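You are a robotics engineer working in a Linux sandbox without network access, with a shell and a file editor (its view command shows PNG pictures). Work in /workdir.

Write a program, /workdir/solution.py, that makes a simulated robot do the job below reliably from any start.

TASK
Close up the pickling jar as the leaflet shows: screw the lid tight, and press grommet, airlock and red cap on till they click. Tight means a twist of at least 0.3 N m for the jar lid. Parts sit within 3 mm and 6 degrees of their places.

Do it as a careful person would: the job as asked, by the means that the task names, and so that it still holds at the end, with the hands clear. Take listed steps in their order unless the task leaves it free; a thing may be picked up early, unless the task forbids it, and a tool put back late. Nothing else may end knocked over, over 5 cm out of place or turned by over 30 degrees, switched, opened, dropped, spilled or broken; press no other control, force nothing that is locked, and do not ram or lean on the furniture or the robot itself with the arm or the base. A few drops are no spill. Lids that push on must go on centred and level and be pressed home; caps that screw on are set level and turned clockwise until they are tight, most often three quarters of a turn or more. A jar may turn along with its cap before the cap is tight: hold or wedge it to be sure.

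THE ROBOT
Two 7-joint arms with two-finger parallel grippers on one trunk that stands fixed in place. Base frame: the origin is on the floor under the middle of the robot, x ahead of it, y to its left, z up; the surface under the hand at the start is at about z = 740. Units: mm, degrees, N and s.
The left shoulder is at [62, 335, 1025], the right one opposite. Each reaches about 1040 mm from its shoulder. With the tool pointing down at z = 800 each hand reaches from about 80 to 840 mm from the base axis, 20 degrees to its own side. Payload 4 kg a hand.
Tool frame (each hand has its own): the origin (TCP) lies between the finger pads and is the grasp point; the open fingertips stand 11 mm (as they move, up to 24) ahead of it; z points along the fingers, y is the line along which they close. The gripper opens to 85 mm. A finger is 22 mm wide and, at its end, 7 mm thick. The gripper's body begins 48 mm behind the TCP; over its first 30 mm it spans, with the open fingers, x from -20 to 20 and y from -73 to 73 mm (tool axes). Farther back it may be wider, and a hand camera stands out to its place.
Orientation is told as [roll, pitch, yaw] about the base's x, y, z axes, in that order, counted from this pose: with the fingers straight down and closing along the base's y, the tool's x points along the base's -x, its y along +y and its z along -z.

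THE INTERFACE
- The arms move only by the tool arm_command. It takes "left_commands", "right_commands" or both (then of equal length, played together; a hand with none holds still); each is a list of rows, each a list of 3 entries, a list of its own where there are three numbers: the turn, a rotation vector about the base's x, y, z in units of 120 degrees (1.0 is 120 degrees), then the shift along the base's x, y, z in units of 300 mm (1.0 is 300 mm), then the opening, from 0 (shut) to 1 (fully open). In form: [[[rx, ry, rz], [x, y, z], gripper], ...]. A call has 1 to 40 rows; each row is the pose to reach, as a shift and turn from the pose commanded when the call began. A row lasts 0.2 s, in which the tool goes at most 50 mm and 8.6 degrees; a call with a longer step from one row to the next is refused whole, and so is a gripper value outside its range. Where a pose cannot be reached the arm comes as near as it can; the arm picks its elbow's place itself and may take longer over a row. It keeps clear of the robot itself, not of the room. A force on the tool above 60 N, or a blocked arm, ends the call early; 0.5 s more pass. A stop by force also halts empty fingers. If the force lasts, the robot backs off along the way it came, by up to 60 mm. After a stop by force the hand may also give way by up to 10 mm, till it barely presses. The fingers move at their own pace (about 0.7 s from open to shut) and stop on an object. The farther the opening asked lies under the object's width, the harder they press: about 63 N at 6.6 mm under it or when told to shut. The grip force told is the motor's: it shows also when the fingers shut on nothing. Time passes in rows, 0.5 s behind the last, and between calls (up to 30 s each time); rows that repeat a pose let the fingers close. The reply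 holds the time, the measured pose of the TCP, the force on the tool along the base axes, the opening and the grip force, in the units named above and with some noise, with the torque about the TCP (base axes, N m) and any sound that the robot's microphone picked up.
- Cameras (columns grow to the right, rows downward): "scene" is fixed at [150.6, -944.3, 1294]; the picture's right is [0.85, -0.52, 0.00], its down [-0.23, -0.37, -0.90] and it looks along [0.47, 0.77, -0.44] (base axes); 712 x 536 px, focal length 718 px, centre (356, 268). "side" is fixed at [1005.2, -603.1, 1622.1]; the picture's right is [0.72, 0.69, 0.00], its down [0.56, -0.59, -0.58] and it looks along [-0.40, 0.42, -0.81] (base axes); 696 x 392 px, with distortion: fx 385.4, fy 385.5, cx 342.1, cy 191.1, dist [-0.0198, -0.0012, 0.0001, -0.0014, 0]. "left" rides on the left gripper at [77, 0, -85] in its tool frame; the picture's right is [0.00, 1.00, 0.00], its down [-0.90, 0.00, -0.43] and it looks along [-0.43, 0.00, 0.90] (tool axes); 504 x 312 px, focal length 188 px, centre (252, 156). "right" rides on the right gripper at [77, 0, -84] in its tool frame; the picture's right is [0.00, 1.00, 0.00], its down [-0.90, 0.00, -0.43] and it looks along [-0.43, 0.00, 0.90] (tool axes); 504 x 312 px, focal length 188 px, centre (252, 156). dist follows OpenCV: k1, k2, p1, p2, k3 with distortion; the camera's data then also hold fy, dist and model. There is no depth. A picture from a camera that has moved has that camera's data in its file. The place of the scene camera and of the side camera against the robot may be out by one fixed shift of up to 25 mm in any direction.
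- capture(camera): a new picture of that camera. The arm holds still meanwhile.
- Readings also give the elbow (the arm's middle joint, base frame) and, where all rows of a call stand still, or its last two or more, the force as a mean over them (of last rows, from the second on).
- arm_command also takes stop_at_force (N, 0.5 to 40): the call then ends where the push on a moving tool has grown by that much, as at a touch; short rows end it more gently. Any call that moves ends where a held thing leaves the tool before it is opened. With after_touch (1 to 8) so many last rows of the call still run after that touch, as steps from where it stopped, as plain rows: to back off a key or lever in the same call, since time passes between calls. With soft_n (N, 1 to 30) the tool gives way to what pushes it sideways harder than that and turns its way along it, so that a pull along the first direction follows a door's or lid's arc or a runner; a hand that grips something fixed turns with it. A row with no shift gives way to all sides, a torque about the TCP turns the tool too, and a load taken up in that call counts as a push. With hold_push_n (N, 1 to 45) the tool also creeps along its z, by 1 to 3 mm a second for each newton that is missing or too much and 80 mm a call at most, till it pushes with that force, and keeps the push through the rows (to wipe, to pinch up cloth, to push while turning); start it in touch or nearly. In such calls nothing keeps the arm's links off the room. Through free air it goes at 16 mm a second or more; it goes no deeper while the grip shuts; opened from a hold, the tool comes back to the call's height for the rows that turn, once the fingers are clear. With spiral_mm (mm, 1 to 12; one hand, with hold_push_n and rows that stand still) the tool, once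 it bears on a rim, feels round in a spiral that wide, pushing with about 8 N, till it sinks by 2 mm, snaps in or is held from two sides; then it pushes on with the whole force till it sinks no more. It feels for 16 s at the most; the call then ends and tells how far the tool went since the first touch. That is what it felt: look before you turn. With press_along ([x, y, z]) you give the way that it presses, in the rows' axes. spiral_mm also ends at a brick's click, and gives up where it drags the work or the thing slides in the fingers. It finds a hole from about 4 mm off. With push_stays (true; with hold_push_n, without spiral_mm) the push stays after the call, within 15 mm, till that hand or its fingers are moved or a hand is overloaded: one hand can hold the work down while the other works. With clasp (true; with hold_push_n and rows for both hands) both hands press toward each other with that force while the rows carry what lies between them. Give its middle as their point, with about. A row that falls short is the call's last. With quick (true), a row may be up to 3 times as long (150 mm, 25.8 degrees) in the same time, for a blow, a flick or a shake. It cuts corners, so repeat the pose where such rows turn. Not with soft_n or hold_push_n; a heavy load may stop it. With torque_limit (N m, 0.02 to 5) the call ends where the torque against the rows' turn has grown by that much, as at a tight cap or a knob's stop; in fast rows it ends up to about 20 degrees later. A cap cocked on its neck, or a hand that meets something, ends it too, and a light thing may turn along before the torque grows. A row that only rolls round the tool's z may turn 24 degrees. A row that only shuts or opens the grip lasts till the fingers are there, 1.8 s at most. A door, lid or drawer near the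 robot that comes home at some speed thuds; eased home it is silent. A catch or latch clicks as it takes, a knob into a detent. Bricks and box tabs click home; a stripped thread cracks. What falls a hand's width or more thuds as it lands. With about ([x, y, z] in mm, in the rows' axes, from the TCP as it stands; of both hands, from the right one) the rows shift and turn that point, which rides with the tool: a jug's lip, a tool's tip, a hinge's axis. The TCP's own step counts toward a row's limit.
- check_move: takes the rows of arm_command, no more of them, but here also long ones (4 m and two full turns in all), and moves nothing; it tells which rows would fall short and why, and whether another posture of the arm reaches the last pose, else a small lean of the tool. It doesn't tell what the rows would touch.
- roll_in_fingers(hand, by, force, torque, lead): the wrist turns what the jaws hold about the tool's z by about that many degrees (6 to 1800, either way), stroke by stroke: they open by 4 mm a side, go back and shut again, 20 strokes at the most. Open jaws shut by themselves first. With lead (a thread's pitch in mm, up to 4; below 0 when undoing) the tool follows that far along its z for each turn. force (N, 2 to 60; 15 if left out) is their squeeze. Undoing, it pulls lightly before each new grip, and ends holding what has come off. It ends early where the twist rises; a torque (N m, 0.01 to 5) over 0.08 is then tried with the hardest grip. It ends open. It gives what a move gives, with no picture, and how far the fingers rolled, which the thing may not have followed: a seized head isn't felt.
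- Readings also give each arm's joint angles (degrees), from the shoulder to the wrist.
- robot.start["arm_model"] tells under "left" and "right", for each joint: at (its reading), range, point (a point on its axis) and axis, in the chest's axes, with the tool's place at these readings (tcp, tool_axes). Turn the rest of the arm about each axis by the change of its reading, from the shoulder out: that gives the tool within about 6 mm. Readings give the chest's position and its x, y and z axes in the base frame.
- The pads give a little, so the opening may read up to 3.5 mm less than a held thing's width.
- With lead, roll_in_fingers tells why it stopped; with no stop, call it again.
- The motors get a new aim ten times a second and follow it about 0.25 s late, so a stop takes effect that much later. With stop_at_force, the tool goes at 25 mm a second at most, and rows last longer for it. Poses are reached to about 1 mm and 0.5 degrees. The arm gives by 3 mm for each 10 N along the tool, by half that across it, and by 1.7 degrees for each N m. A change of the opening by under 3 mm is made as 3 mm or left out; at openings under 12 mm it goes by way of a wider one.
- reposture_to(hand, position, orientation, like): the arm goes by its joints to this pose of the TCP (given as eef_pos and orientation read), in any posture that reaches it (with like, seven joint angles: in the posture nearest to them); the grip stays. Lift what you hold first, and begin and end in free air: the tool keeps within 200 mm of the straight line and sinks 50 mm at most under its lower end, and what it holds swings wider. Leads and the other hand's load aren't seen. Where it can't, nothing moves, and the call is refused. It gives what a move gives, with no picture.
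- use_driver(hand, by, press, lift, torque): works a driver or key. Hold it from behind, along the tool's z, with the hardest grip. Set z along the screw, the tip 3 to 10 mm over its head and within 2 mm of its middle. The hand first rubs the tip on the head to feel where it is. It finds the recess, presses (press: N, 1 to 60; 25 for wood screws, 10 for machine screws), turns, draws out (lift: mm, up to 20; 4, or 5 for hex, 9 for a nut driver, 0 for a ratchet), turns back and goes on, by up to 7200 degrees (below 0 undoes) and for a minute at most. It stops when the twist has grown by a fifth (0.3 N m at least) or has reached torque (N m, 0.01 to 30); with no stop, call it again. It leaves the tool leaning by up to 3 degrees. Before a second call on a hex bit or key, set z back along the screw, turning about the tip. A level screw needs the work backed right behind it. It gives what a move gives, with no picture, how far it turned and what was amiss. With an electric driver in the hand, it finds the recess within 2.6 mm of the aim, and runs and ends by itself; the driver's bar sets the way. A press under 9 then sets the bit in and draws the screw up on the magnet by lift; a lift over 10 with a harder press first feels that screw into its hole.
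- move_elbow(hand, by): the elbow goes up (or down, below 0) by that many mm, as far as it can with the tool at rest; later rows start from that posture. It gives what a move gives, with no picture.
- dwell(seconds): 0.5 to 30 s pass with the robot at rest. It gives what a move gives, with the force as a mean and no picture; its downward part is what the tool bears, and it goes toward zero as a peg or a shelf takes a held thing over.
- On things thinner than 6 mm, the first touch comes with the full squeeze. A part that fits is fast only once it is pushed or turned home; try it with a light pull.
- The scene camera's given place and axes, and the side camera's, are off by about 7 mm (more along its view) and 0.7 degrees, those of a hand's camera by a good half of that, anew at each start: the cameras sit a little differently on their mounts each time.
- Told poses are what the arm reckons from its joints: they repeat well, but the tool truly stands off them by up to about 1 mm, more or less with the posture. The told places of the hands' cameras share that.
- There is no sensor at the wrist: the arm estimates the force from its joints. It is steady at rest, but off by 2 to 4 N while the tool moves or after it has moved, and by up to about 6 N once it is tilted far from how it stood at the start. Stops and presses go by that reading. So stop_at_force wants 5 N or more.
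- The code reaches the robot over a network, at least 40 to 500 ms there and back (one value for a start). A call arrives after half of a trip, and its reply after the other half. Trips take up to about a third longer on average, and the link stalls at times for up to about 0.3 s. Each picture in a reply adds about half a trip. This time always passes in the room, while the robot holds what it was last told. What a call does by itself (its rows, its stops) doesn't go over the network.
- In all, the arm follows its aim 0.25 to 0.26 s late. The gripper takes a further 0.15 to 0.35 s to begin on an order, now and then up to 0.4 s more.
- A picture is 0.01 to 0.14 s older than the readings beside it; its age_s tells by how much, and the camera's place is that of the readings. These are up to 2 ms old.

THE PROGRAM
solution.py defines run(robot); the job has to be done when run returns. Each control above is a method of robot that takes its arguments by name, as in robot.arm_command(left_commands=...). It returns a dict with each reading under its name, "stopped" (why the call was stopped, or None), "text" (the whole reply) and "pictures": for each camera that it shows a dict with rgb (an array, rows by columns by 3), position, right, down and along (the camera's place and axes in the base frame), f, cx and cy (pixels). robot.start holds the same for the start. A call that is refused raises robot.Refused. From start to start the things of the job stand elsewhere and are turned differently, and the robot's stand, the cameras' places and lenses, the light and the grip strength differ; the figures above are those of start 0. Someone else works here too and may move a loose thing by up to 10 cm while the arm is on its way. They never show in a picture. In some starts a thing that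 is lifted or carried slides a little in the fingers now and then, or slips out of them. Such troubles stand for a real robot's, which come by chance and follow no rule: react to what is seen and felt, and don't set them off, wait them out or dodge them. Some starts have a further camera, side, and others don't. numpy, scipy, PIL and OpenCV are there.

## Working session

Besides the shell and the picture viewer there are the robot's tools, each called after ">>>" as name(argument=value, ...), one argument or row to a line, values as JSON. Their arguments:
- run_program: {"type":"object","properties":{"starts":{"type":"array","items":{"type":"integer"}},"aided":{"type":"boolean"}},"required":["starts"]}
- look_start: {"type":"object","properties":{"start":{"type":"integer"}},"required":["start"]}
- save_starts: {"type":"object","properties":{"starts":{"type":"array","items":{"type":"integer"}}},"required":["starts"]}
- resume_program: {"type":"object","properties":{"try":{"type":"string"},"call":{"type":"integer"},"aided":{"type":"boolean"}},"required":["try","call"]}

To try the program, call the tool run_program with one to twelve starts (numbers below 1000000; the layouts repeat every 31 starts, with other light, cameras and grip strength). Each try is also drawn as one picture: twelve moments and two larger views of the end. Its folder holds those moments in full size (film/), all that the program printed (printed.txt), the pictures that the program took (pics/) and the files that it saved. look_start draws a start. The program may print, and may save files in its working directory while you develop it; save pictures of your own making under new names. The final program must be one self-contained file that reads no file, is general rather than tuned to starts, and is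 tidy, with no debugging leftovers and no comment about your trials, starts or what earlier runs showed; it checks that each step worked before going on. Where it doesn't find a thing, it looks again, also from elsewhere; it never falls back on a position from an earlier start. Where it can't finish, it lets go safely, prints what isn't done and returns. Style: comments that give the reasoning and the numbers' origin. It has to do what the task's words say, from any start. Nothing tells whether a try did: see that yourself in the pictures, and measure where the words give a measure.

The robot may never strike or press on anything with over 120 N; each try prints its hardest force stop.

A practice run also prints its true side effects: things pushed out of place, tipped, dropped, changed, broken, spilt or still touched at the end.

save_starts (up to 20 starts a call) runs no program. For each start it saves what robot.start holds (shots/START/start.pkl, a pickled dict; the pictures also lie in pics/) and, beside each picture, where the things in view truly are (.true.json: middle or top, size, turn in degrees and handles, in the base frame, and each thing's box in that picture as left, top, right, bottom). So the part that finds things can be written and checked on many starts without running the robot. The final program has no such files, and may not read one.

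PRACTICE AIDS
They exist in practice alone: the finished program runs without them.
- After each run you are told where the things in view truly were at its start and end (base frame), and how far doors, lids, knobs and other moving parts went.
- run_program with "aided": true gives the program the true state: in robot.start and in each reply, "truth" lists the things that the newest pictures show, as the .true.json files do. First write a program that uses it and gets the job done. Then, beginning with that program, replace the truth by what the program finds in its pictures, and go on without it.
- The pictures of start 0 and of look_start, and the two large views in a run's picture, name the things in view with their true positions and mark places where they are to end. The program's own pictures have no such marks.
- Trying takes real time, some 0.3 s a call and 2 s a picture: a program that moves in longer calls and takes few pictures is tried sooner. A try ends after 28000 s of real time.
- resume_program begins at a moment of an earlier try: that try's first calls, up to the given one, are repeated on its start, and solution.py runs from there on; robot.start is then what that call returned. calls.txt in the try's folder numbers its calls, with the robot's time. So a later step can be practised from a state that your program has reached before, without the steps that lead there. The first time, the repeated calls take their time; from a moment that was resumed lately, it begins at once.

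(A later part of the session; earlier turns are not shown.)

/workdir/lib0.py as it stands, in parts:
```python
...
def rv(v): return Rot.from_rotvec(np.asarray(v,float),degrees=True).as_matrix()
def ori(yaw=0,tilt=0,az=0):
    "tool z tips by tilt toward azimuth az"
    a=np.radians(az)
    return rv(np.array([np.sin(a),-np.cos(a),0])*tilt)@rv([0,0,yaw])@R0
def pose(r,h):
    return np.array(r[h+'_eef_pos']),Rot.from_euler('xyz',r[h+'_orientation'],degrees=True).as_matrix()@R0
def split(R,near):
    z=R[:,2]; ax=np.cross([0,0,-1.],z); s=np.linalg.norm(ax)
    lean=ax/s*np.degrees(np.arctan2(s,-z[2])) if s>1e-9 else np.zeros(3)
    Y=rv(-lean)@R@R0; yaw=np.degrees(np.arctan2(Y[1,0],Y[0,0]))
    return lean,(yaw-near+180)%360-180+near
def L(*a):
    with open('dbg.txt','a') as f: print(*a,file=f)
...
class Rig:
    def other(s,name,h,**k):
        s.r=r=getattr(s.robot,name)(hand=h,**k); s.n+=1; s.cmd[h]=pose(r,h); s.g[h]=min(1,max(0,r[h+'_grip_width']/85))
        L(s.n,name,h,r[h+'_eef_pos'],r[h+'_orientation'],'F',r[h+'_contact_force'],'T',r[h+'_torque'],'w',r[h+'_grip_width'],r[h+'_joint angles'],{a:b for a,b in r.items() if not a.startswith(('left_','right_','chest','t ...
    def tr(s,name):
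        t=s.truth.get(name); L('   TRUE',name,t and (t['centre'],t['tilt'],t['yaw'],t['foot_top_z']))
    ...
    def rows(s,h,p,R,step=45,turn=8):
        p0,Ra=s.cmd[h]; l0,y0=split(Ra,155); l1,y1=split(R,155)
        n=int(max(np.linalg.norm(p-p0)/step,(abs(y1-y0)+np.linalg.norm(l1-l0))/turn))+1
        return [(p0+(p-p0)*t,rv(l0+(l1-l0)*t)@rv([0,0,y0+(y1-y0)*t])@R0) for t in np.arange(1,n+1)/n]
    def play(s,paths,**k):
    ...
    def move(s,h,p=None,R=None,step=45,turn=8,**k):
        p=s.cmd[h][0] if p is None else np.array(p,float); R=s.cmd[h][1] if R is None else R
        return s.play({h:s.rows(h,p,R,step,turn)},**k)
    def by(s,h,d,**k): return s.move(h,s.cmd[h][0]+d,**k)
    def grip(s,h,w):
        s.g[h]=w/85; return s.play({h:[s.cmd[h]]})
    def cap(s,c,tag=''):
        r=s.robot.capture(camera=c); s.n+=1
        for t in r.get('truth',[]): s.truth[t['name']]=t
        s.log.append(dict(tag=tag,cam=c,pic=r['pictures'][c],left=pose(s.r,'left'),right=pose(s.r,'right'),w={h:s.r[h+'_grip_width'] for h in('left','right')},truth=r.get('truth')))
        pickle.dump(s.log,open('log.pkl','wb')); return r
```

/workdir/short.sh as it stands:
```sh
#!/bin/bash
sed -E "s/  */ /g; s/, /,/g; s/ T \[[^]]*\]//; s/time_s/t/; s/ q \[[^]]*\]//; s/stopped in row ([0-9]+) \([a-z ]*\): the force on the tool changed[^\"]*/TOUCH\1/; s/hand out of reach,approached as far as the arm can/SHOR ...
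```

View /workdir/v/a.png

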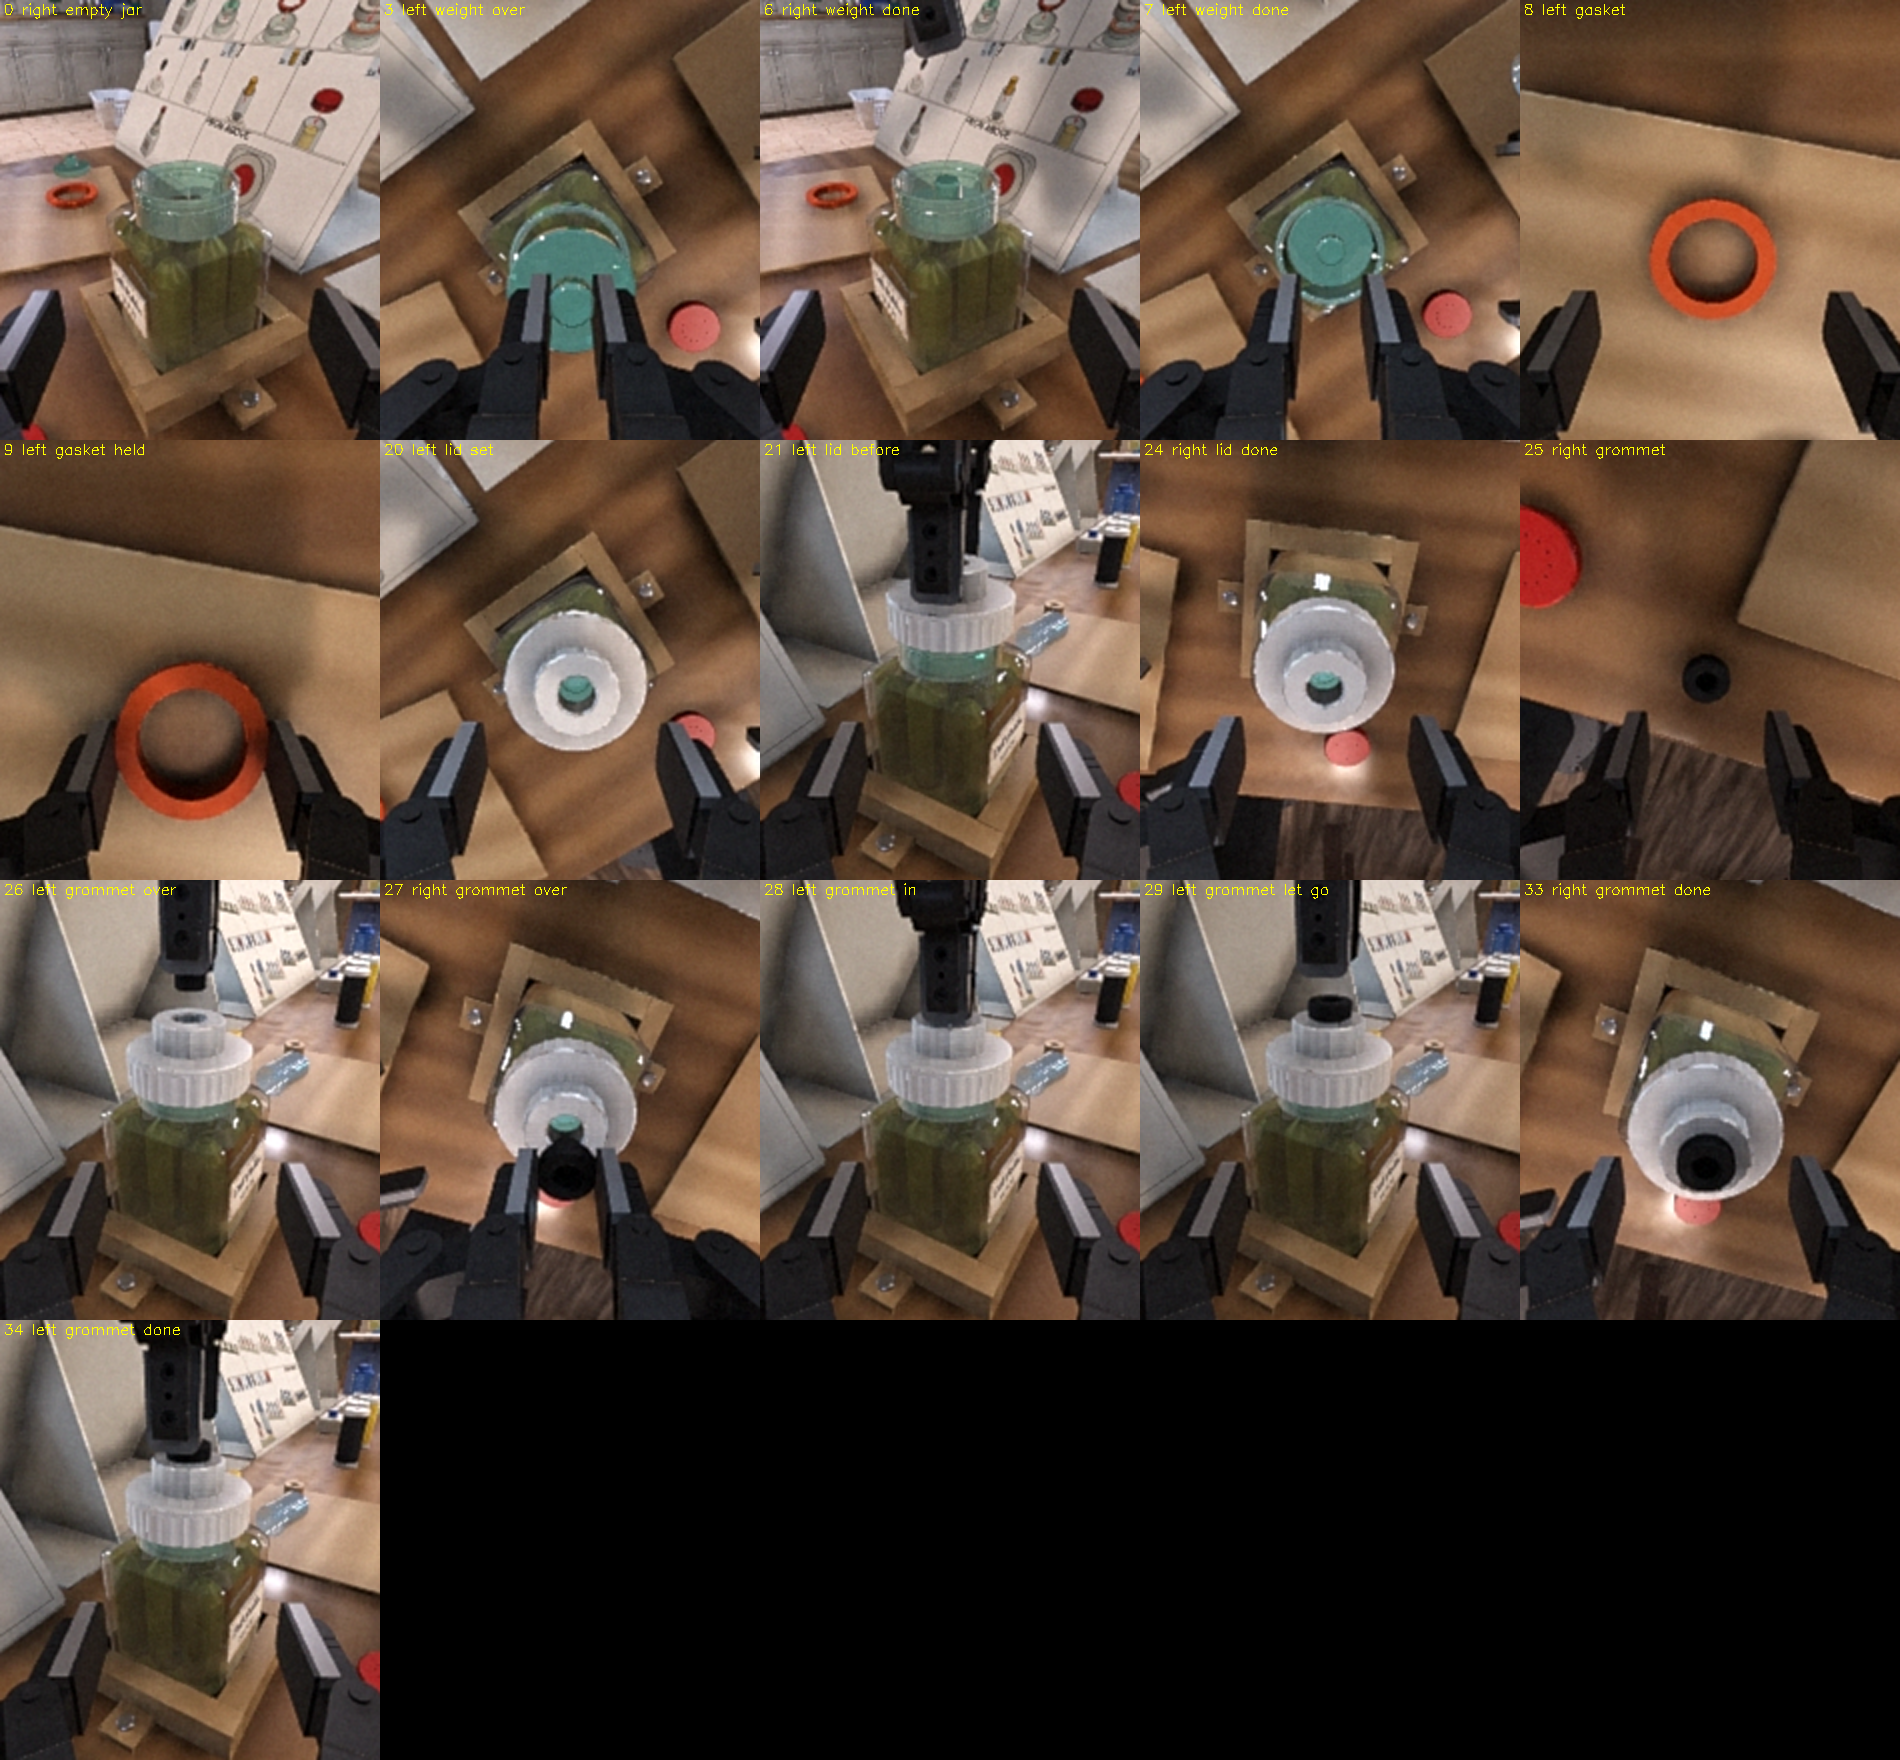

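```bash
cd /workdir; cat > e4.py <<'E'
import os
def tip(w): return 24-56.85+np.sqrt(57.15**2-(w/2-5.9)**2)
def run(robot):
    g=Rig(robot); T=g.truth
    C=lambda n: np.array(T[n]['centre'],float)
    L(os.getcwd())
    var=int(os.getcwd().split('start')[-1].split('/')[0])//31%4 if 'start' in os.getcwd() else int(robot.start['pictures']['scene']['position'][0]*10)%4
    L('var',var)
    J=C('pickling jar'); J[2]=0; Z=np.array([0,0,1.])
    for h,s in(('left',1),('right',-1)):
        g.other('reposture_to',h,position=[480,300*s,1000],orientation=[0,0,180],like=[0,25,0,80,0,75,0])
    def viewer(h,z=930):
        s=1 if h=='left' else -1; az=-60*s; R=ori(180+az,85,az); d=np.array([np.cos(np.radians(az)),np.sin(np.radians(az)),0])
        g.move(h,J-185*d+z*Z+R@[-77,0,85],R)
    def at(h,pt,R,w,deep,z=None,**k):
        return g.move(h,pt-R[:,2]*(tip(w)-deep),R,**k)
    def find(h,n,R,w,high=170):
        c=C(n); at(h,c+high*Z,R,w,4); at(h,c+60*Z,R,w,4); g.cap(h,n)
        if np.linalg.norm(C(n)-c)>3: c=C(n); at(h,c+60*Z,R,w,4); g.cap(h,n)
        return C(n)
    def up(h,d):
        p=pose(g.r,h)[0]+d*Z
        for i in range(4):
            g.cmd[h]=pose(g.r,h); g.move(h,p)
            if np.linalg.norm(pose(g.r,h)[0]-p)<3: break
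    viewer('right',910)
    wall=var in(0,1)
    R=ori(180,22,0); g.g['left']=.3 if wall else .85
    off=np.array([0,25.,0])*wall; W=7 if wall else 50
    c=find('left','jar gasket',R,W)
    at('left',c+off+R[:,0]*3+2*Z,R,W,4,step=25)
    for w in ([0] if wall else [56,52,48] if var==2 else [52,44,38]): g.grip('left',w)
    g.cap('left','gasket held'); g.by('left',170*Z)
    R=ori(145,22,-35); off=rv([0,0,-35])@off+R[:,0]*3
    at('left',J+off+900*Z,R,W,4); g.cap('right','gasket over'); g.cap('left','gasket over'); g.tr('jar gasket')
    at('left',J+off+870*Z,R,W,4); g.by('left',-30*Z,stop_at_force=6); g.cap('right','gasket in'); g.cap('left','gasket in'); g.tr('jar gasket')
    g.grip('left',18 if wall else 66); at('left',J+915*Z,R,W,4); g.cap('right','gasket done'); g.cap('left','gasket done'); g.tr('jar gasket')
    # lid
    R=ori(180,20,0); g.g['left']=.75
    c=find('left','jar lid',R,38); at('left',c+12*Z,R,38,7,step=25); g.grip('left',0); g.by('left',170*Z)
    R=ori(145,20,-35); at('left',J+915*Z,R,38,7); g.cap('right','lid over'); g.cap('left','lid over'); g.tr('jar lid')
    at('left',J+895*Z,R,38,7); g.by('left',-40*Z,stop_at_force=8); g.cap('right','lid in'); g.tr('jar lid')
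    g.grip('left',60); g.by('left',40*Z); g.cap('left','lid set'); g.tr('jar lid')
    g.play({'left':g.rows('left',np.array([520,200,980.]),ori(150,30,-30)),'right':g.rows('right',np.array([600,-250,950.]),ori(180))})
    c=C('jar lid'); g.g['right']=.7; R=ori(330 if var%2 else 200); at('right',J+(c[2]+50)*Z,R,38,7); viewer('left',950); at('right',J+(c[2]+12)*Z,R,38,7,step=20); g.cap('left','lid before')
    if var%2==0:
      for i in range(3):
        r=g.other('roll_in_fingers','right',by=720,torque=.5,lead=3,force=30); g.cap('left','lid rolled'); g.tr('jar lid'); g.tr('pickling jar')
        if r['stopped']: break
    else:
      for i in range(3):
        g.grip('right',0); stop=False
        for k in range(4):
            p,R=g.cmd['right']
            r=g.play({'right':[(p-Z*3*a/360,rv([0,0,-a])@R) for a in np.arange(1,8)*10]},torque_limit=.45); g.cap('left','lid turn'); g.tr('jar lid'); g.tr('pickling jar')
            if r['stopped']: stop=True; break
        g.grip('right',50)
        if stop: break
        p,R=g.cmd['right']; g.play({'right':[(p,rv([0,0,a])@R) for a in np.arange(1,15)*20]})
    g.grip('right',60); g.by('right',40*Z); g.cap('right','lid done'); g.tr('jar lid')
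    top=T['jar lid']['foot_top_z'][1]
    # grommet
    R=ori(200); g.g['right']=.5
    c=find('right','grommet',R,20,190); at('right',c+7*Z,R,20,4,step=25); g.grip('right',19); g.by('right',180*Z)
    at('right',J+(top+30)*Z,R,20,4); g.cap('right','grommet over'); g.tr('grommet')
    g.by('right',-35*Z,stop_at_force=6); g.cap('left','grommet in'); g.tr('grommet')
    g.grip('right',35); g.by('right',15*Z); g.grip('right',0)
    g.by('right',-35*Z,stop_at_force=6)
    if var%2: g.by('right',-20*Z,stop_at_force=35)
    else:
      for f in (10,20,30,45):
        r=g.play({'right':[g.cmd['right']]*6},hold_push_n=f)
        if r.get('heard'): break
    up('right',30); g.g['right']=.7; g.cap('left','grommet done'); g.tr('grommet')
    top=T['grommet']['foot_top_z'][1]
    # airlock
    u=np.array([np.cos(np.radians(81)),np.sin(np.radians(81)),0]); R=ori(261,15,-99)
    c=find('right','airlock',R,34); at('right',c+8*u,R,34,8,step=25); g.grip('right',0 if var<2 else 30); g.cap('right','airlock held'); g.by('right',130*Z)
    R=ori(210,75,30); at('right',J+[-60,-90,top+85],R,34,8); at('right',J+(top+47.5+20)*Z,R,34,8); g.cap('right','airlock over'); g.cap('left','airlock over'); g.tr('airlock')
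    e=J-C('airlock'); e[2]=0; g.by('right',e); g.cap('left','airlock over2'); g.tr('airlock')
    g.by('right',-50*Z,stop_at_force=6); g.cap('left','airlock in'); g.tr('airlock')
    for f in (10,20,30,45):
        r=g.play({'right':[g.cmd['right']]*6},hold_push_n=f,press_along=[0,0,-1]); g.cap('left','airlock pushed'); g.tr('airlock')
        if r.get('heard'): break
    g.grip('right',60); up('right',70); g.cap('left','airlock done'); g.cap('right','airlock done'); g.tr('airlock')
    top=T['airlock']['foot_top_z'][1]
    g.move('right',[640,-300,980],ori(190,30,10))
    # cup
    R=ori(180,25,0); g.g['right']=.5
    c=find('right','float cup',R,21); at('right',c+13*Z+R[:,0]*4,R,21,2,step=25); g.grip('right',18); g.by('right',[-80,0,100]); g.by('right',[-40,40,140])
    R=ori(200,25,20); at('right',J+(top+50)*Z+R[:,0]*4,R,21,2); g.cap('right','cup over'); g.cap('left','cup over'); g.tr('float cup')
    g.by('right',-70*Z,stop_at_force=6); g.cap('left','cup in'); g.cap('right','cup in'); g.tr('float cup')
    g.grip('right',45); g.by('right',30*Z); g.cap('left','cup done'); g.cap('right','cup done'); g.tr('float cup')
    g.move('right',[600,-200,1000],ori(190,20,10))
    # cap
    R=ori(180,20,0); g.g['right']=.75
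    c=find('right','airlock cap',R,40); at('right',c+1.5*Z+R[:,0]*4,R,40,2,step=25); g.grip('right',0 if var<2 else 37); g.by('right',240*Z)
    R=ori(200,20,20); at('right',J+(top+25)*Z+R[:,0]*4,R,40,2); g.cap('right','cap over'); g.cap('left','cap over'); g.tr('airlock cap')
    g.by('right',-40*Z,stop_at_force=6); g.cap('left','cap in'); g.tr('airlock cap')
    if var%2: g.grip('right',55); g.by('right',20*Z); g.cap('left','cap let go'); g.tr('airlock cap'); g.grip('right',0); at('right',J+(top+15)*Z+R[:,0]*10,R,0,0); g.by('right',-30*Z,stop_at_force=6)
    for f in (10,20,30,45):
        r=g.play({'right':[g.cmd['right']]*6},hold_push_n=f,press_along=[0,0,-1]); g.cap('left','cap pushed'); g.tr('airlock cap')
        if r.get('heard'): break
    if var%2==0: g.grip('right',60)
    up('right',30); g.cap('left','cap done'); g.cap('right','cap done')
    for n in T: g.tr(n)
E
cat lib0.py e4.py > solution.py
```

```text
(no output)
```

>>> run_program(
  starts=[2,33,64,95],
  aided=true,
)

```text
start 2: the program ran to its end; ended at 241 s after 140 calls; force stops 2, the hardest at 66 N; side effects: none; picture: runs/008_start2/film.png
truly, at the start (base frame, mm): glass weight middle [710.0, 225.0, 759.0], turned -75.0 degrees; jar gasket middle [686.0, 137.0, 753.0], turned -156.0 degrees; float cup middle [793.0, -379.0, 756.0], turned 58.0 degrees; jar lid middle [536.0, 89.0, 765.0], turned -14.0 degrees; grommet middle [551.0, -227.0, 748.0], turned -97.0 degrees; airlock middle [699.0, -317.0, 765.0], turned -120.0 degrees; airlock cap middle [577.0, -138.0, 746.0], turned 67.0 degrees; lid board middle [645.0, 132.0, 744.0], turned -100.0 degrees; pickling jar middle [700.0, -100.0, 797.0], turned -90.0 degrees; airlock board middle [670.0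, -330.0, 757.0], turned -90.0 degrees; pickling jar leaflet middle [904.0, 116.0, 873.0], turned -89.0 degrees
truly, at the end (base frame, mm): glass weight middle [710.0, 225.0, 759.0], turned -75.0 degrees; jar gasket middle [700.0, -99.0, 854.0], turned 167.0 degrees; float cup middle [701.0, -168.0, 762.0], turned 73.0 degrees; jar lid middle [700.0, -99.0, 860.0], turned -33.0 degrees; grommet middle [700.0, -99.0, 877.0], turned -73.0 degrees; airlock middle [794.0, -11.0, 757.0], turned -23.0 degrees; airlock cap middle [592.0, -153.0, 746.0], turned -9.0 degrees; pickling jar middle [700.0, -99.0, 797.0], turned -90.0 degrees; lid board middle [645.0, 132.0, 744.0], turned -100.0 degrees; airlock board middle [670.0, -330.0, 757.0], turned -90.0 degrees; pickling jar leaflet middle [905.0, 117.0, 873.0], turned -89.0 degrees; valve leaflet middle [921.0, -320.0, 873.0], turned 90.0 degrees

start 33: the program ran to its end; ended at 219 s after 163 calls; force stops 0; side effects: none; picture: runs/008_start33/film.png
truly, at the start (base frame, mm): glass weight middle [710.0, 225.0, 759.0], turned -75.0 degrees; jar gasket middle [686.0, 137.0, 753.0], turned -156.0 degrees; float cup middle [793.0, -379.0, 756.0], turned 58.0 degrees; jar lid middle [536.0, 89.0, 765.0], turned -14.0 degrees; grommet middle [551.0, -227.0, 748.0], turned -97.0 degrees; airlock middle [699.0, -317.0, 765.0], turned -120.0 degrees; airlock cap middle [577.0, -138.0, 746.0], turned 67.0 degrees; lid board middle [645.0, 132.0, 744.0], turned -100.0 degrees; pickling jar middle [700.0, -100.0, 797.0], turned -90.0 degrees; pickling jar leaflet middle [904.0, 116.0, 873.0], turned -89.0 degrees
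truly, at the end (base frame, mm): glass weight middle [710.0, 225.0, 759.0], turned -75.0 degrees; jar gasket middle [701.0, -99.0, 854.0], turned 169.0 degrees; float cup middle [702.0, -101.0, 914.0], turned 76.0 degrees; jar lid middle [701.0, -100.0, 860.0], turned -56.0 degrees; grommet middle [701.0, -99.0, 876.0], turned -117.0 degrees; airlock middle [701.0, -99.0, 901.0], turned -150.0 degrees; airlock cap middle [701.0, -99.0, 938.0], turned 87.0 degrees; pickling jar middle [701.0, -100.0, 797.0], turned -90.0 degrees; lid board middle [645.0, 132.0, 744.0], turned -100.0 degrees; pickling jar leaflet middle [904.0, 116.0, 873.0], turned -89.0 degrees; airlock board middle [670.0, -330.0, 757.0], turned -90.0 degrees; valve leaflet middle [921.0, -320.0, 873.0], turned 90.0 degrees

start 64: the program crashed; ended at 0 s after 0 calls; force stops 0; side effects: none; picture: runs/008_start64/film.png
truly, at the start (base frame, mm): glass weight middle [710.0, 225.0, 759.0], turned -75.0 degrees; jar gasket middle [686.0, 137.0, 753.0], turned -156.0 degrees; float cup middle [793.0, -379.0, 756.0], turned 58.0 degrees; jar lid middle [536.0, 89.0, 765.0], turned -14.0 degrees; grommet middle [551.0, -227.0, 748.0], turned -97.0 degrees; airlock middle [699.0, -317.0, 765.0], turned -120.0 degrees; airlock cap middle [577.0, -138.0, 746.0], turned 67.0 degrees; airlock board middle [670.0, -330.0, 757.0], turned -90.0 degrees; lid board middle [645.0, 132.0, 744.0], turned -100.0 degrees; spout middle [576.0, -625.0, 801.0], turned -90.0 degrees
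truly, at the end (base frame, mm): glass weight middle [710.0, 225.0, 759.0], turned -75.0 degrees; jar gasket middle [686.0, 137.0, 753.0], turned -156.0 degrees; float cup middle [793.0, -379.0, 756.0], turned 58.0 degrees; jar lid middle [536.0, 89.0, 765.0], turned -14.0 degrees; grommet middle [551.0, -227.0, 748.0], turned -97.0 degrees; airlock middle [699.0, -317.0, 765.0], turned -120.0 degrees; airlock cap middle [577.0, -138.0, 746.0], turned 67.0 degrees; airlock board middle [670.0, -330.0, 757.0], turned -90.0 degrees; lid board middle [645.0, 132.0, 744.0], turned -100.0 degrees; spout middle [576.0, -625.0, 801.0], turned -90.0 degrees
Traceback (most recent call last):
  File "solution.py", line 73, in run
    J=C('pickling jar'); J[2]=0; Z=np.array([0,0,1.])
  File "solution.py", line 69, in <lambda>
    C=lambda n: np.array(T[n]['centre'],float)
                         ~^^^
KeyError: 'pickling jar'

start 95: the program ran to its end; ended at 217 s after 162 calls; force stops 0; side effects: none; picture: runs/008_start95/film.png
truly, at the start (base frame, mm): glass weight middle [710.0, 225.0, 759.0], turned -75.0 degrees; jar gasket middle [686.0, 137.0, 753.0], turned -156.0 degrees; float cup middle [793.0, -379.0, 756.0], turned 58.0 degrees; jar lid middle [536.0, 89.0, 765.0], turned -14.0 degrees; grommet middle [551.0, -227.0, 748.0], turned -97.0 degrees; airlock middle [699.0, -317.0, 765.0], turned -120.0 degrees; airlock cap middle [577.0, -138.0, 746.0], turned 67.0 degrees; lid board middle [645.0, 132.0, 744.0], turned -100.0 degrees; pickling jar middle [700.0, -100.0, 797.0], turned -90.0 degrees
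truly, at the end (base frame, mm): glass weight middle [710.0, 225.0, 759.0], turned -75.0 degrees; jar gasket middle [700.0, -100.0, 854.0], turned 176.0 degrees; float cup middle [804.0, -392.0, 756.0], turned 53.0 degrees; jar lid middle [700.0, -99.0, 860.0], turned -54.0 degrees; grommet middle [700.0, -99.0, 877.0], turned -94.0 degrees; airlock middle [700.0, -99.0, 901.0], turned -150.0 degrees; airlock cap middle [700.0, -99.0, 938.0], turned 80.0 degrees; pickling jar middle [700.0, -99.0, 797.0], turned -89.0 degrees; lid board middle [645.0, 132.0, 744.0], turned -100.0 degrees; pickling jar leaflet middle [904.0, 116.0, 873.0], turned -89.0 degrees; airlock board middle [670.0, -330.0, 757.0], turned -90.0 degrees; valve leaflet middle [921.0, -320.0, 873.0], turned 90.0 degrees
```

```bash
cd /workdir/runs; for d in 008*; do head -2 $d/dbg.txt; done; tail -n +6 008_start2/dbg.txt | ../short.sh 170 | sed -E "s/^([0-9]+) (l|r)[a-z]* \[[^]]*\]/\1 \2/" | grep -vE '^[0-9]+ [lr] .*0\.[012] \{.t.: [0-9.]*\}$' | head -100
```

```text
/workdir/runs/008_start2
var 0
/workdir/runs/008_start33
var 1
/workdir/runs/008_start64
var 2
/workdir/runs/008_start95
var 3
8 l [680.5,162.1,774.6] [-0.1,22.0,180.0] F [0.3,1.2,1.6] w 11.1 43.0 {'t': 26.7}
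10 l [680.4,162.5,944.3] [-0.1,21.9,180.0] F [1.3,0.5,0.6] w 11.1 42.9 {'t': 28.2}
11 l [710.3,-77.1,919.8] [-0.1,21.9,144.9] F [-1.0,0.9,1.3] w 11.1 42.3 {'t': 30.3}
 TRUE jar gasket ([702.0,-100.0,900.0],3,170.0,[892.0,907.0])
14 l [711.0,-77.2,891.7] [-0.2,22.1,144.9] F [-0.1,-1.1,2.4] w 11.1 42.6 {'t': 31.3}
15 l [710.0,-76.3,880.0] [-0.1,21.8,144.9] F [-1.0,-0.2,1.8] w 11.1 43.0 {'stopped': "TOUCH1",'t': 32.8,'stopped in row 1 (left hand)': "the force 
 TRUE jar gasket ([702.0,-100.0,860.0],3,170.0,[852.0,867.0])
 TRUE jar gasket ([702.0,-100.0,857.0],5,169.0,[849.0,865.0])
26 l [531.0,88.8,792.6] [-0.2,20.3,-180.0] F [0.2,0.7,1.8] w 38.1 42.5 {'t': 43.6}
27 l [531.2,89.0,962.1] [-0.2,20.3,-180.0] F [0.4,-0.1,1.3] w 38.1 42.6 {'t': 45.7}
28 l [696.5,-97.5,928.7] [0.0,20.1,145.0] F [-0.8,-0.7,0.7] w 38.1 43.2 {'t': 47.7}
 TRUE jar lid ([700.0,-100.0,903.0],0,-49.0,[885.0,920.0])
31 l [695.4,-97.4,909.5] [0.0,20.1,145.1] F [1.7,-0.8,-0.3] w 38.1 42.9 {'t': 48.9}
32 l [695.8,-97.5,895.7] [0.2,20.2,145.1] F [-0.9,-0.3,2.1] w 38.1 42.7 {'stopped': "TOUCH1",'t': 50.5,'stopped in row 1 (left hand)': "the force o
 TRUE jar lid ([700.0,-101.0,868.0],0,-49.0,[851.0,885.0])
 TRUE jar lid ([700.0,-101.0,868.0],0,-49.0,[851.0,885.0])
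42 roll_in_fingers right [700.4,-100.3,888.6] [-0.1,0.5,-160.0] F [-2.3,1.1,-0.5] w 54.4 [19.0,60.3,-2.1,36.2,1.7,83.0,-0.3] {'t': 128.8,'fingers rolled': 720.0,'strokes'
 TRUE jar lid ([700.0,-100.0,860.0],0,-51.0,[843.0,877.0])
 TRUE pickling jar ([700.0,-100.0,797.0],0,-94.0,[740.0,855.0])
44 roll_in_fingers right [700.5,-100.1,888.4] [0.0,0.5,-172.0] F [-1.5,-0.5,-1.3] w 54.0 [19.7,60.3,0.0,36.2,0.1,83.0,-11.7] {'stopped': 'the twist at the wrist rose to t
 TRUE jar lid ([700.0,-100.0,860.0],0,-56.0,[843.0,877.0])
 TRUE pickling jar ([700.0,-100.0,797.0],0,-91.0,[740.0,855.0])
 TRUE jar lid ([700.0,-100.0,860.0],0,-56.0,[843.0,877.0])
53 r [551.0,-227.2,775.3] [-0.2,0.0,-160.2] F [-1.9,0.3,0.1] w 18.1 4.7 {'t': 150.1}
54 r [550.6,-227.4,955.9] [-0.2,0.1,-160.2] F [-1.9,0.4,-1.1] w 18.1 4.9 {'t': 151.9}
55 r [699.9,-100.1,926.9] [-0.1,-0.2,-160.2] F [-1.7,-0.4,-0.1] w 20.0 8.8 {'t': 153.6}
 TRUE grommet ([699.0,-100.0,901.0],0,-96.0,[892.0,909.0])
57 r [700.2,-99.9,904.3] [-0.1,-0.1,-160.2] F [-2.3,-0.3,0.1] w 22.6 15.3 {'stopped': "TOUCH1",'t': 155.6,'stopped in row 1 (right hand)': "the fo
 TRUE grommet ([700.0,-100.0,878.0],0,-96.0,[869.0,886.0])
61 r [700.2,-100.1,918.8] [-0.1,-0.1,-160.2] F [-1.3,0.8,-0.9] w 0.0 34.1 {'t': 159.1}
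62 r [700.3,-100.0,910.2] [-0.1,-0.1,-160.2] F [-1.6,-0.1,-0.3] w 0.0 34.8 {'stopped': "TOUCH1",'t': 160.5,'stopped in row 1 (right hand)': "the f
63 r [700.6,-100.1,910.0] [-0.1,0.4,-160.2] F [-2.3,-0.5,9.3] w 0.0 32.6 {'t': 162.2}
64 r [700.5,-100.1,908.8] [-0.1,0.4,-160.2] F [-6.9,-2.4,19.9] w 0.0 32.8 {'t': 164.0,'heard': 'snap'}
65 r [700.2,-100.3,922.1] [-0.1,0.0,-160.2] F [-0.7,0.1,-1.2] w 0.0 34.9 {'t': 165.6}
66 r [700.7,-99.9,938.0] [-0.2,-0.1,-160.2] F [-2.5,1.7,-3.0] w 0.0 34.4 {'t': 166.4}
 TRUE grommet ([700.0,-100.0,877.0],0,-95.0,[868.0,885.0])
73 r [637.9,-326.4,780.8] [0.4,-15.0,-99.0] F [-1.1,2.0,2.6] w 60.7 40.8 {'t': 174.3}
74 r [637.9,-326.4,780.8] [0.4,-15.0,-99.0] F [-1.1,2.2,2.2] w 60.7 40.9 {'t': 175.1}
76 r [637.2,-327.6,909.0] [0.1,-14.8,-98.9] F [-2.5,0.0,-3.3] w 60.7 40.9 {'t': 176.4}
78 r [687.4,-106.5,955.1] [1.3,75.0,-149.0] F [-4.9,1.7,-0.5] w 60.7 40.9 {'t': 181.9}
 TRUE airlock ([697.0,-91.0,942.0],43,76.0,[897.0,987.0])
81 r [690.6,-115.7,954.8] [1.2,75.0,-149.0] F [-5.3,1.2,0.4] w 60.7 40.5 {'t': 183.0}
 TRUE airlock ([700.0,-101.0,942.0],43,76.0,[897.0,987.0])
83 r [690.8,-115.4,918.2] [1.8,75.4,-148.5] F [-2.6,1.6,-0.7] w 59.9 37.0 {'stopped': "TOUCH2",'t': 185.7,'stopped in row 2 (right hand)': "the 
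 TRUE airlock ([701.0,-101.0,907.0],40,77.0,[861.0,952.0])
85 r [689.4,-114.3,905.3] [0.2,75.3,-149.6] F [-2.9,3.4,3.8] w 35.1 41.6 {'t': 188.2}
 TRUE airlock ([715.0,-102.0,913.0],23,97.0,[868.0,959.0])
87 r [689.9,-111.1,903.4] [4.2,76.8,-145.5] F [-6.3,4.7,20.7] w 35.1 42.0 {'t': 190.1}
 TRUE airlock ([715.0,-99.0,913.0],22,98.0,[867.0,958.0])
89 r [690.2,-110.0,902.8] [7.1,77.6,-142.6] F [-6.8,5.0,29.2] w 35.1 41.6 {'t': 192.1}
 TRUE airlock ([715.0,-97.0,913.0],21,98.0,[867.0,958.0])
91 r [691.4,-107.4,902.0] [12.6,79.0,-137.1] F [-8.2,7.2,44.8] w 35.1 42.0 {'t': 194.0}
 TRUE airlock ([716.0,-95.0,912.0],19,99.0,[867.0,957.0])
93 r [696.4,-111.9,899.5] [12.8,78.2,-137.3] F [-1.7,4.7,42.1] w 62.2 1.4 {'t': 195.5,'heard': 'thud'}
94 r [690.1,-116.8,937.2] [1.2,75.1,-148.8] F [-2.5,3.7,-0.2] w 59.9 0.4 {'t': 196.5}
 TRUE airlock ([794.0,-11.0,757.0],90,-23.0,[735.0,779.0])
103 r [787.4,-378.3,791.7] [-0.1,24.8,179.7] F [-3.2,0.5,-1.5] w 20.7 16.4 {'t': 206.1}
104 r [707.8,-378.4,890.6] [-0.1,24.8,179.7] F [-2.8,1.7,0.2] w 20.7 16.4 {'t': 208.0}
105 r [667.8,-338.8,1030.7] [-0.1,24.8,179.6] F [-1.9,1.7,-0.4] w 20.7 20.4 {'t': 209.6}
106 r [704.3,-136.6,890.1] [1.4,26.3,-161.5] F [-4.5,-2.4,3.1] w 20.7 17.2 {'stopped': 'stopped in row 7 (right hand): the force on the tool pass
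 TRUE float cup ([706.0,-137.0,856.0],19,78.0,[836.0,877.0])
109 r [705.3,-136.9,889.3] [1.6,26.6,-161.5] F [-1.8,-0.7,0.3] w 20.7 16.8 {'stopped': "TOUCH1",'t': 213.2,'stops so far': '1,the hardest at 66 
 TRUE float cup ([707.0,-137.0,856.0],19,78.0,[835.0,876.0])
112 r [704.5,-136.1,890.4] [1.8,26.2,-161.4] F [-1.2,-0.9,1.4] w 45.5 0.0 {'t': 214.9,'stops so far': '1,the hardest at 66 N'}
113 r [704.2,-135.4,920.7] [1.5,26.2,-161.5] F [-3.3,1.6,-1.6] w 45.1 0.1 {'t': 216.4,'stops so far': '1,the hardest at 66 N'}
 TRUE float cup ([701.0,-168.0,762.0],0,73.0,[746.0,779.0])
116 r [598.5,-198.8,1001.3] [0.0,19.9,-169.9] F [-3.1,-0.1,-0.9] w 45.1 0.0 {'t': 218.1,'stops so far': '1,the hardest at 66 N'}
117 r [569.8,-136.5,934.4] [-0.2,19.6,179.9] F [-1.5,1.2,-0.6] w 64.0 0.1 {'t': 219.3,'stops so far': '1,the hardest at 66 N'}
118 r [570.0,-136.6,824.4] [-0.3,19.6,179.9] F [-2.8,1.5,-1.1] w 64.0 0.1 {'t': 220.5,'stops so far': '1,the hardest at 66 N'}
120 r [573.5,-137.0,769.2] [-0.3,19.6,179.9] F [-1.5,0.5,-1.0] w 64.0 0.1 {'t': 221.8,'stops so far': '1,the hardest at 66 N'}
121 r [573.2,-137.1,769.1] [-0.3,19.6,179.9] F [-1.7,0.4,-0.5] w 40.7 43.0 {'t': 223.7,'stops so far': '1,the hardest at 66 N'}
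122 r [572.7,-136.3,1009.5] [-0.1,19.5,-179.9] F [-1.1,1.5,-2.0] w 40.7 43.1 {'t': 225.6,'stops so far': '1,the hardest at 66 N'}
123 r [670.3,-110.3,869.2] [-0.2,19.1,-164.0] F [-6.2,0.4,1.9] w 40.3 42.5 {'stopped': 'stopped in row 5 (right hand): the force on the tool pas
 TRUE airlock cap ([672.0,-109.0,856.0],66,99.0,[831.0,881.0])
126 r [670.1,-110.5,869.0] [-0.2,19.1,-164.0] F [-5.7,0.6,0.3] w 40.3 42.8 {'stopped': "TOUCH1",'t': 228.6,'stops so far': '2,the hardest at 66 
 TRUE airlock cap ([672.0,-110.0,856.0],66,99.0,[831.0,881.0])
128 r [670.0,-110.0,868.9] [-0.1,19.5,-164.2] F [-10.6,-2.1,9.6] w 40.3 42.5 {'t': 230.5,'stops so far': '2,the hardest at 66 N'}
 TRUE airlock cap ([672.0,-109.0,856.0],67,99.0,[831.0,881.0])
130 r [669.2,-110.8,867.6] [-0.2,19.8,-164.2] F [-16.8,-4.2,19.6] w 40.3 42.4 {'t': 232.7,'stops so far': '2,the hardest at 66 N'}
 TRUE airlock cap ([671.0,-110.0,855.0],67,99.0,[830.0,880.0])
132 r [668.1,-111.2,867.0] [-0.2,20.0,-164.2] F [-22.6,-6.0,29.2] w 40.3 42.8 {'t': 234.7,'stops so far': '2,the hardest at 66 N'}
 TRUE airlock cap ([670.0,-110.0,854.0],68,99.0,[829.0,880.0])
134 r [667.5,-110.9,865.1] [-0.3,20.4,-164.6] F [-31.1,-8.7,43.7] w 40.3 43.1 {'t': 236.6,'stops so far': '2,the hardest at 66 N'}
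 TRUE airlock cap ([669.0,-110.0,853.0],69,99.0,[828.0,879.0])
136 r [665.2,-111.3,863.7] [-0.5,20.1,-164.6] F [-3.2,1.8,-1.1] w 59.9 0.1 {'t': 239.5,'stops so far': '2,the hardest at 66 N'}
137 r [671.2,-108.2,863.1] [0.1,19.2,-163.9] F [-3.1,1.3,-1.9] w 59.9 0.1 {'t': 240.3,'stops so far': '2,the hardest at 66 N'}
138 r [664.2,-111.3,893.7] [0.0,19.2,-163.9] F [-1.3,0.8,-1.7] w 59.9 0.0 {'t': 241.1,'stops so far': '2,the hardest at 66 N'}
 TRUE glass weight ([710.0,225.0,759.0],0,-75.0,[748.0,771.0])
 TRUE jar gasket ([700.0,-99.0,854.0],0,167.0,[849.0,859.0])
 TRUE float cup ([701.0,-168.0,762.0],0,73.0,[746.0,779.0])
 TRUE jar lid ([700.0,-99.0,860.0],0,-33.0,[843.0,877.0])
 TRUE grommet ([700.0,-99.0,877.0],0,-73.0,[868.0,885.0])
 TRUE airlock ([794.0,-11.0,757.0],90,-23.0,[735.0,779.0])
 TRUE airlock cap ([592.0,-153.0,746.0],0,-9.0,[740.0,751.0])
 TRUE lid board ([645.0,132.0,744.0],0,-100.0,[740.0,748.0])
 TRUE pickling jar ([700.0,-99.0,797.0],0,-90.0,[740.0,855.0])
 TRUE airlock board ([670.0,-330.0,757.0],0,-90.0,[740.0,774.0])
 TRUE pickling jar leaflet ([905.0,117.0,873.0],0,-89.0,[740.0,1005.0])
 TRUE valve leaflet ([921.0,-320.0,873.0],0,90.0,[740.0,1005.0])
 TRUE carbon cartridge ([685.0,-595.0,785.0],0,-90.0,[740.0,830.0])
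```

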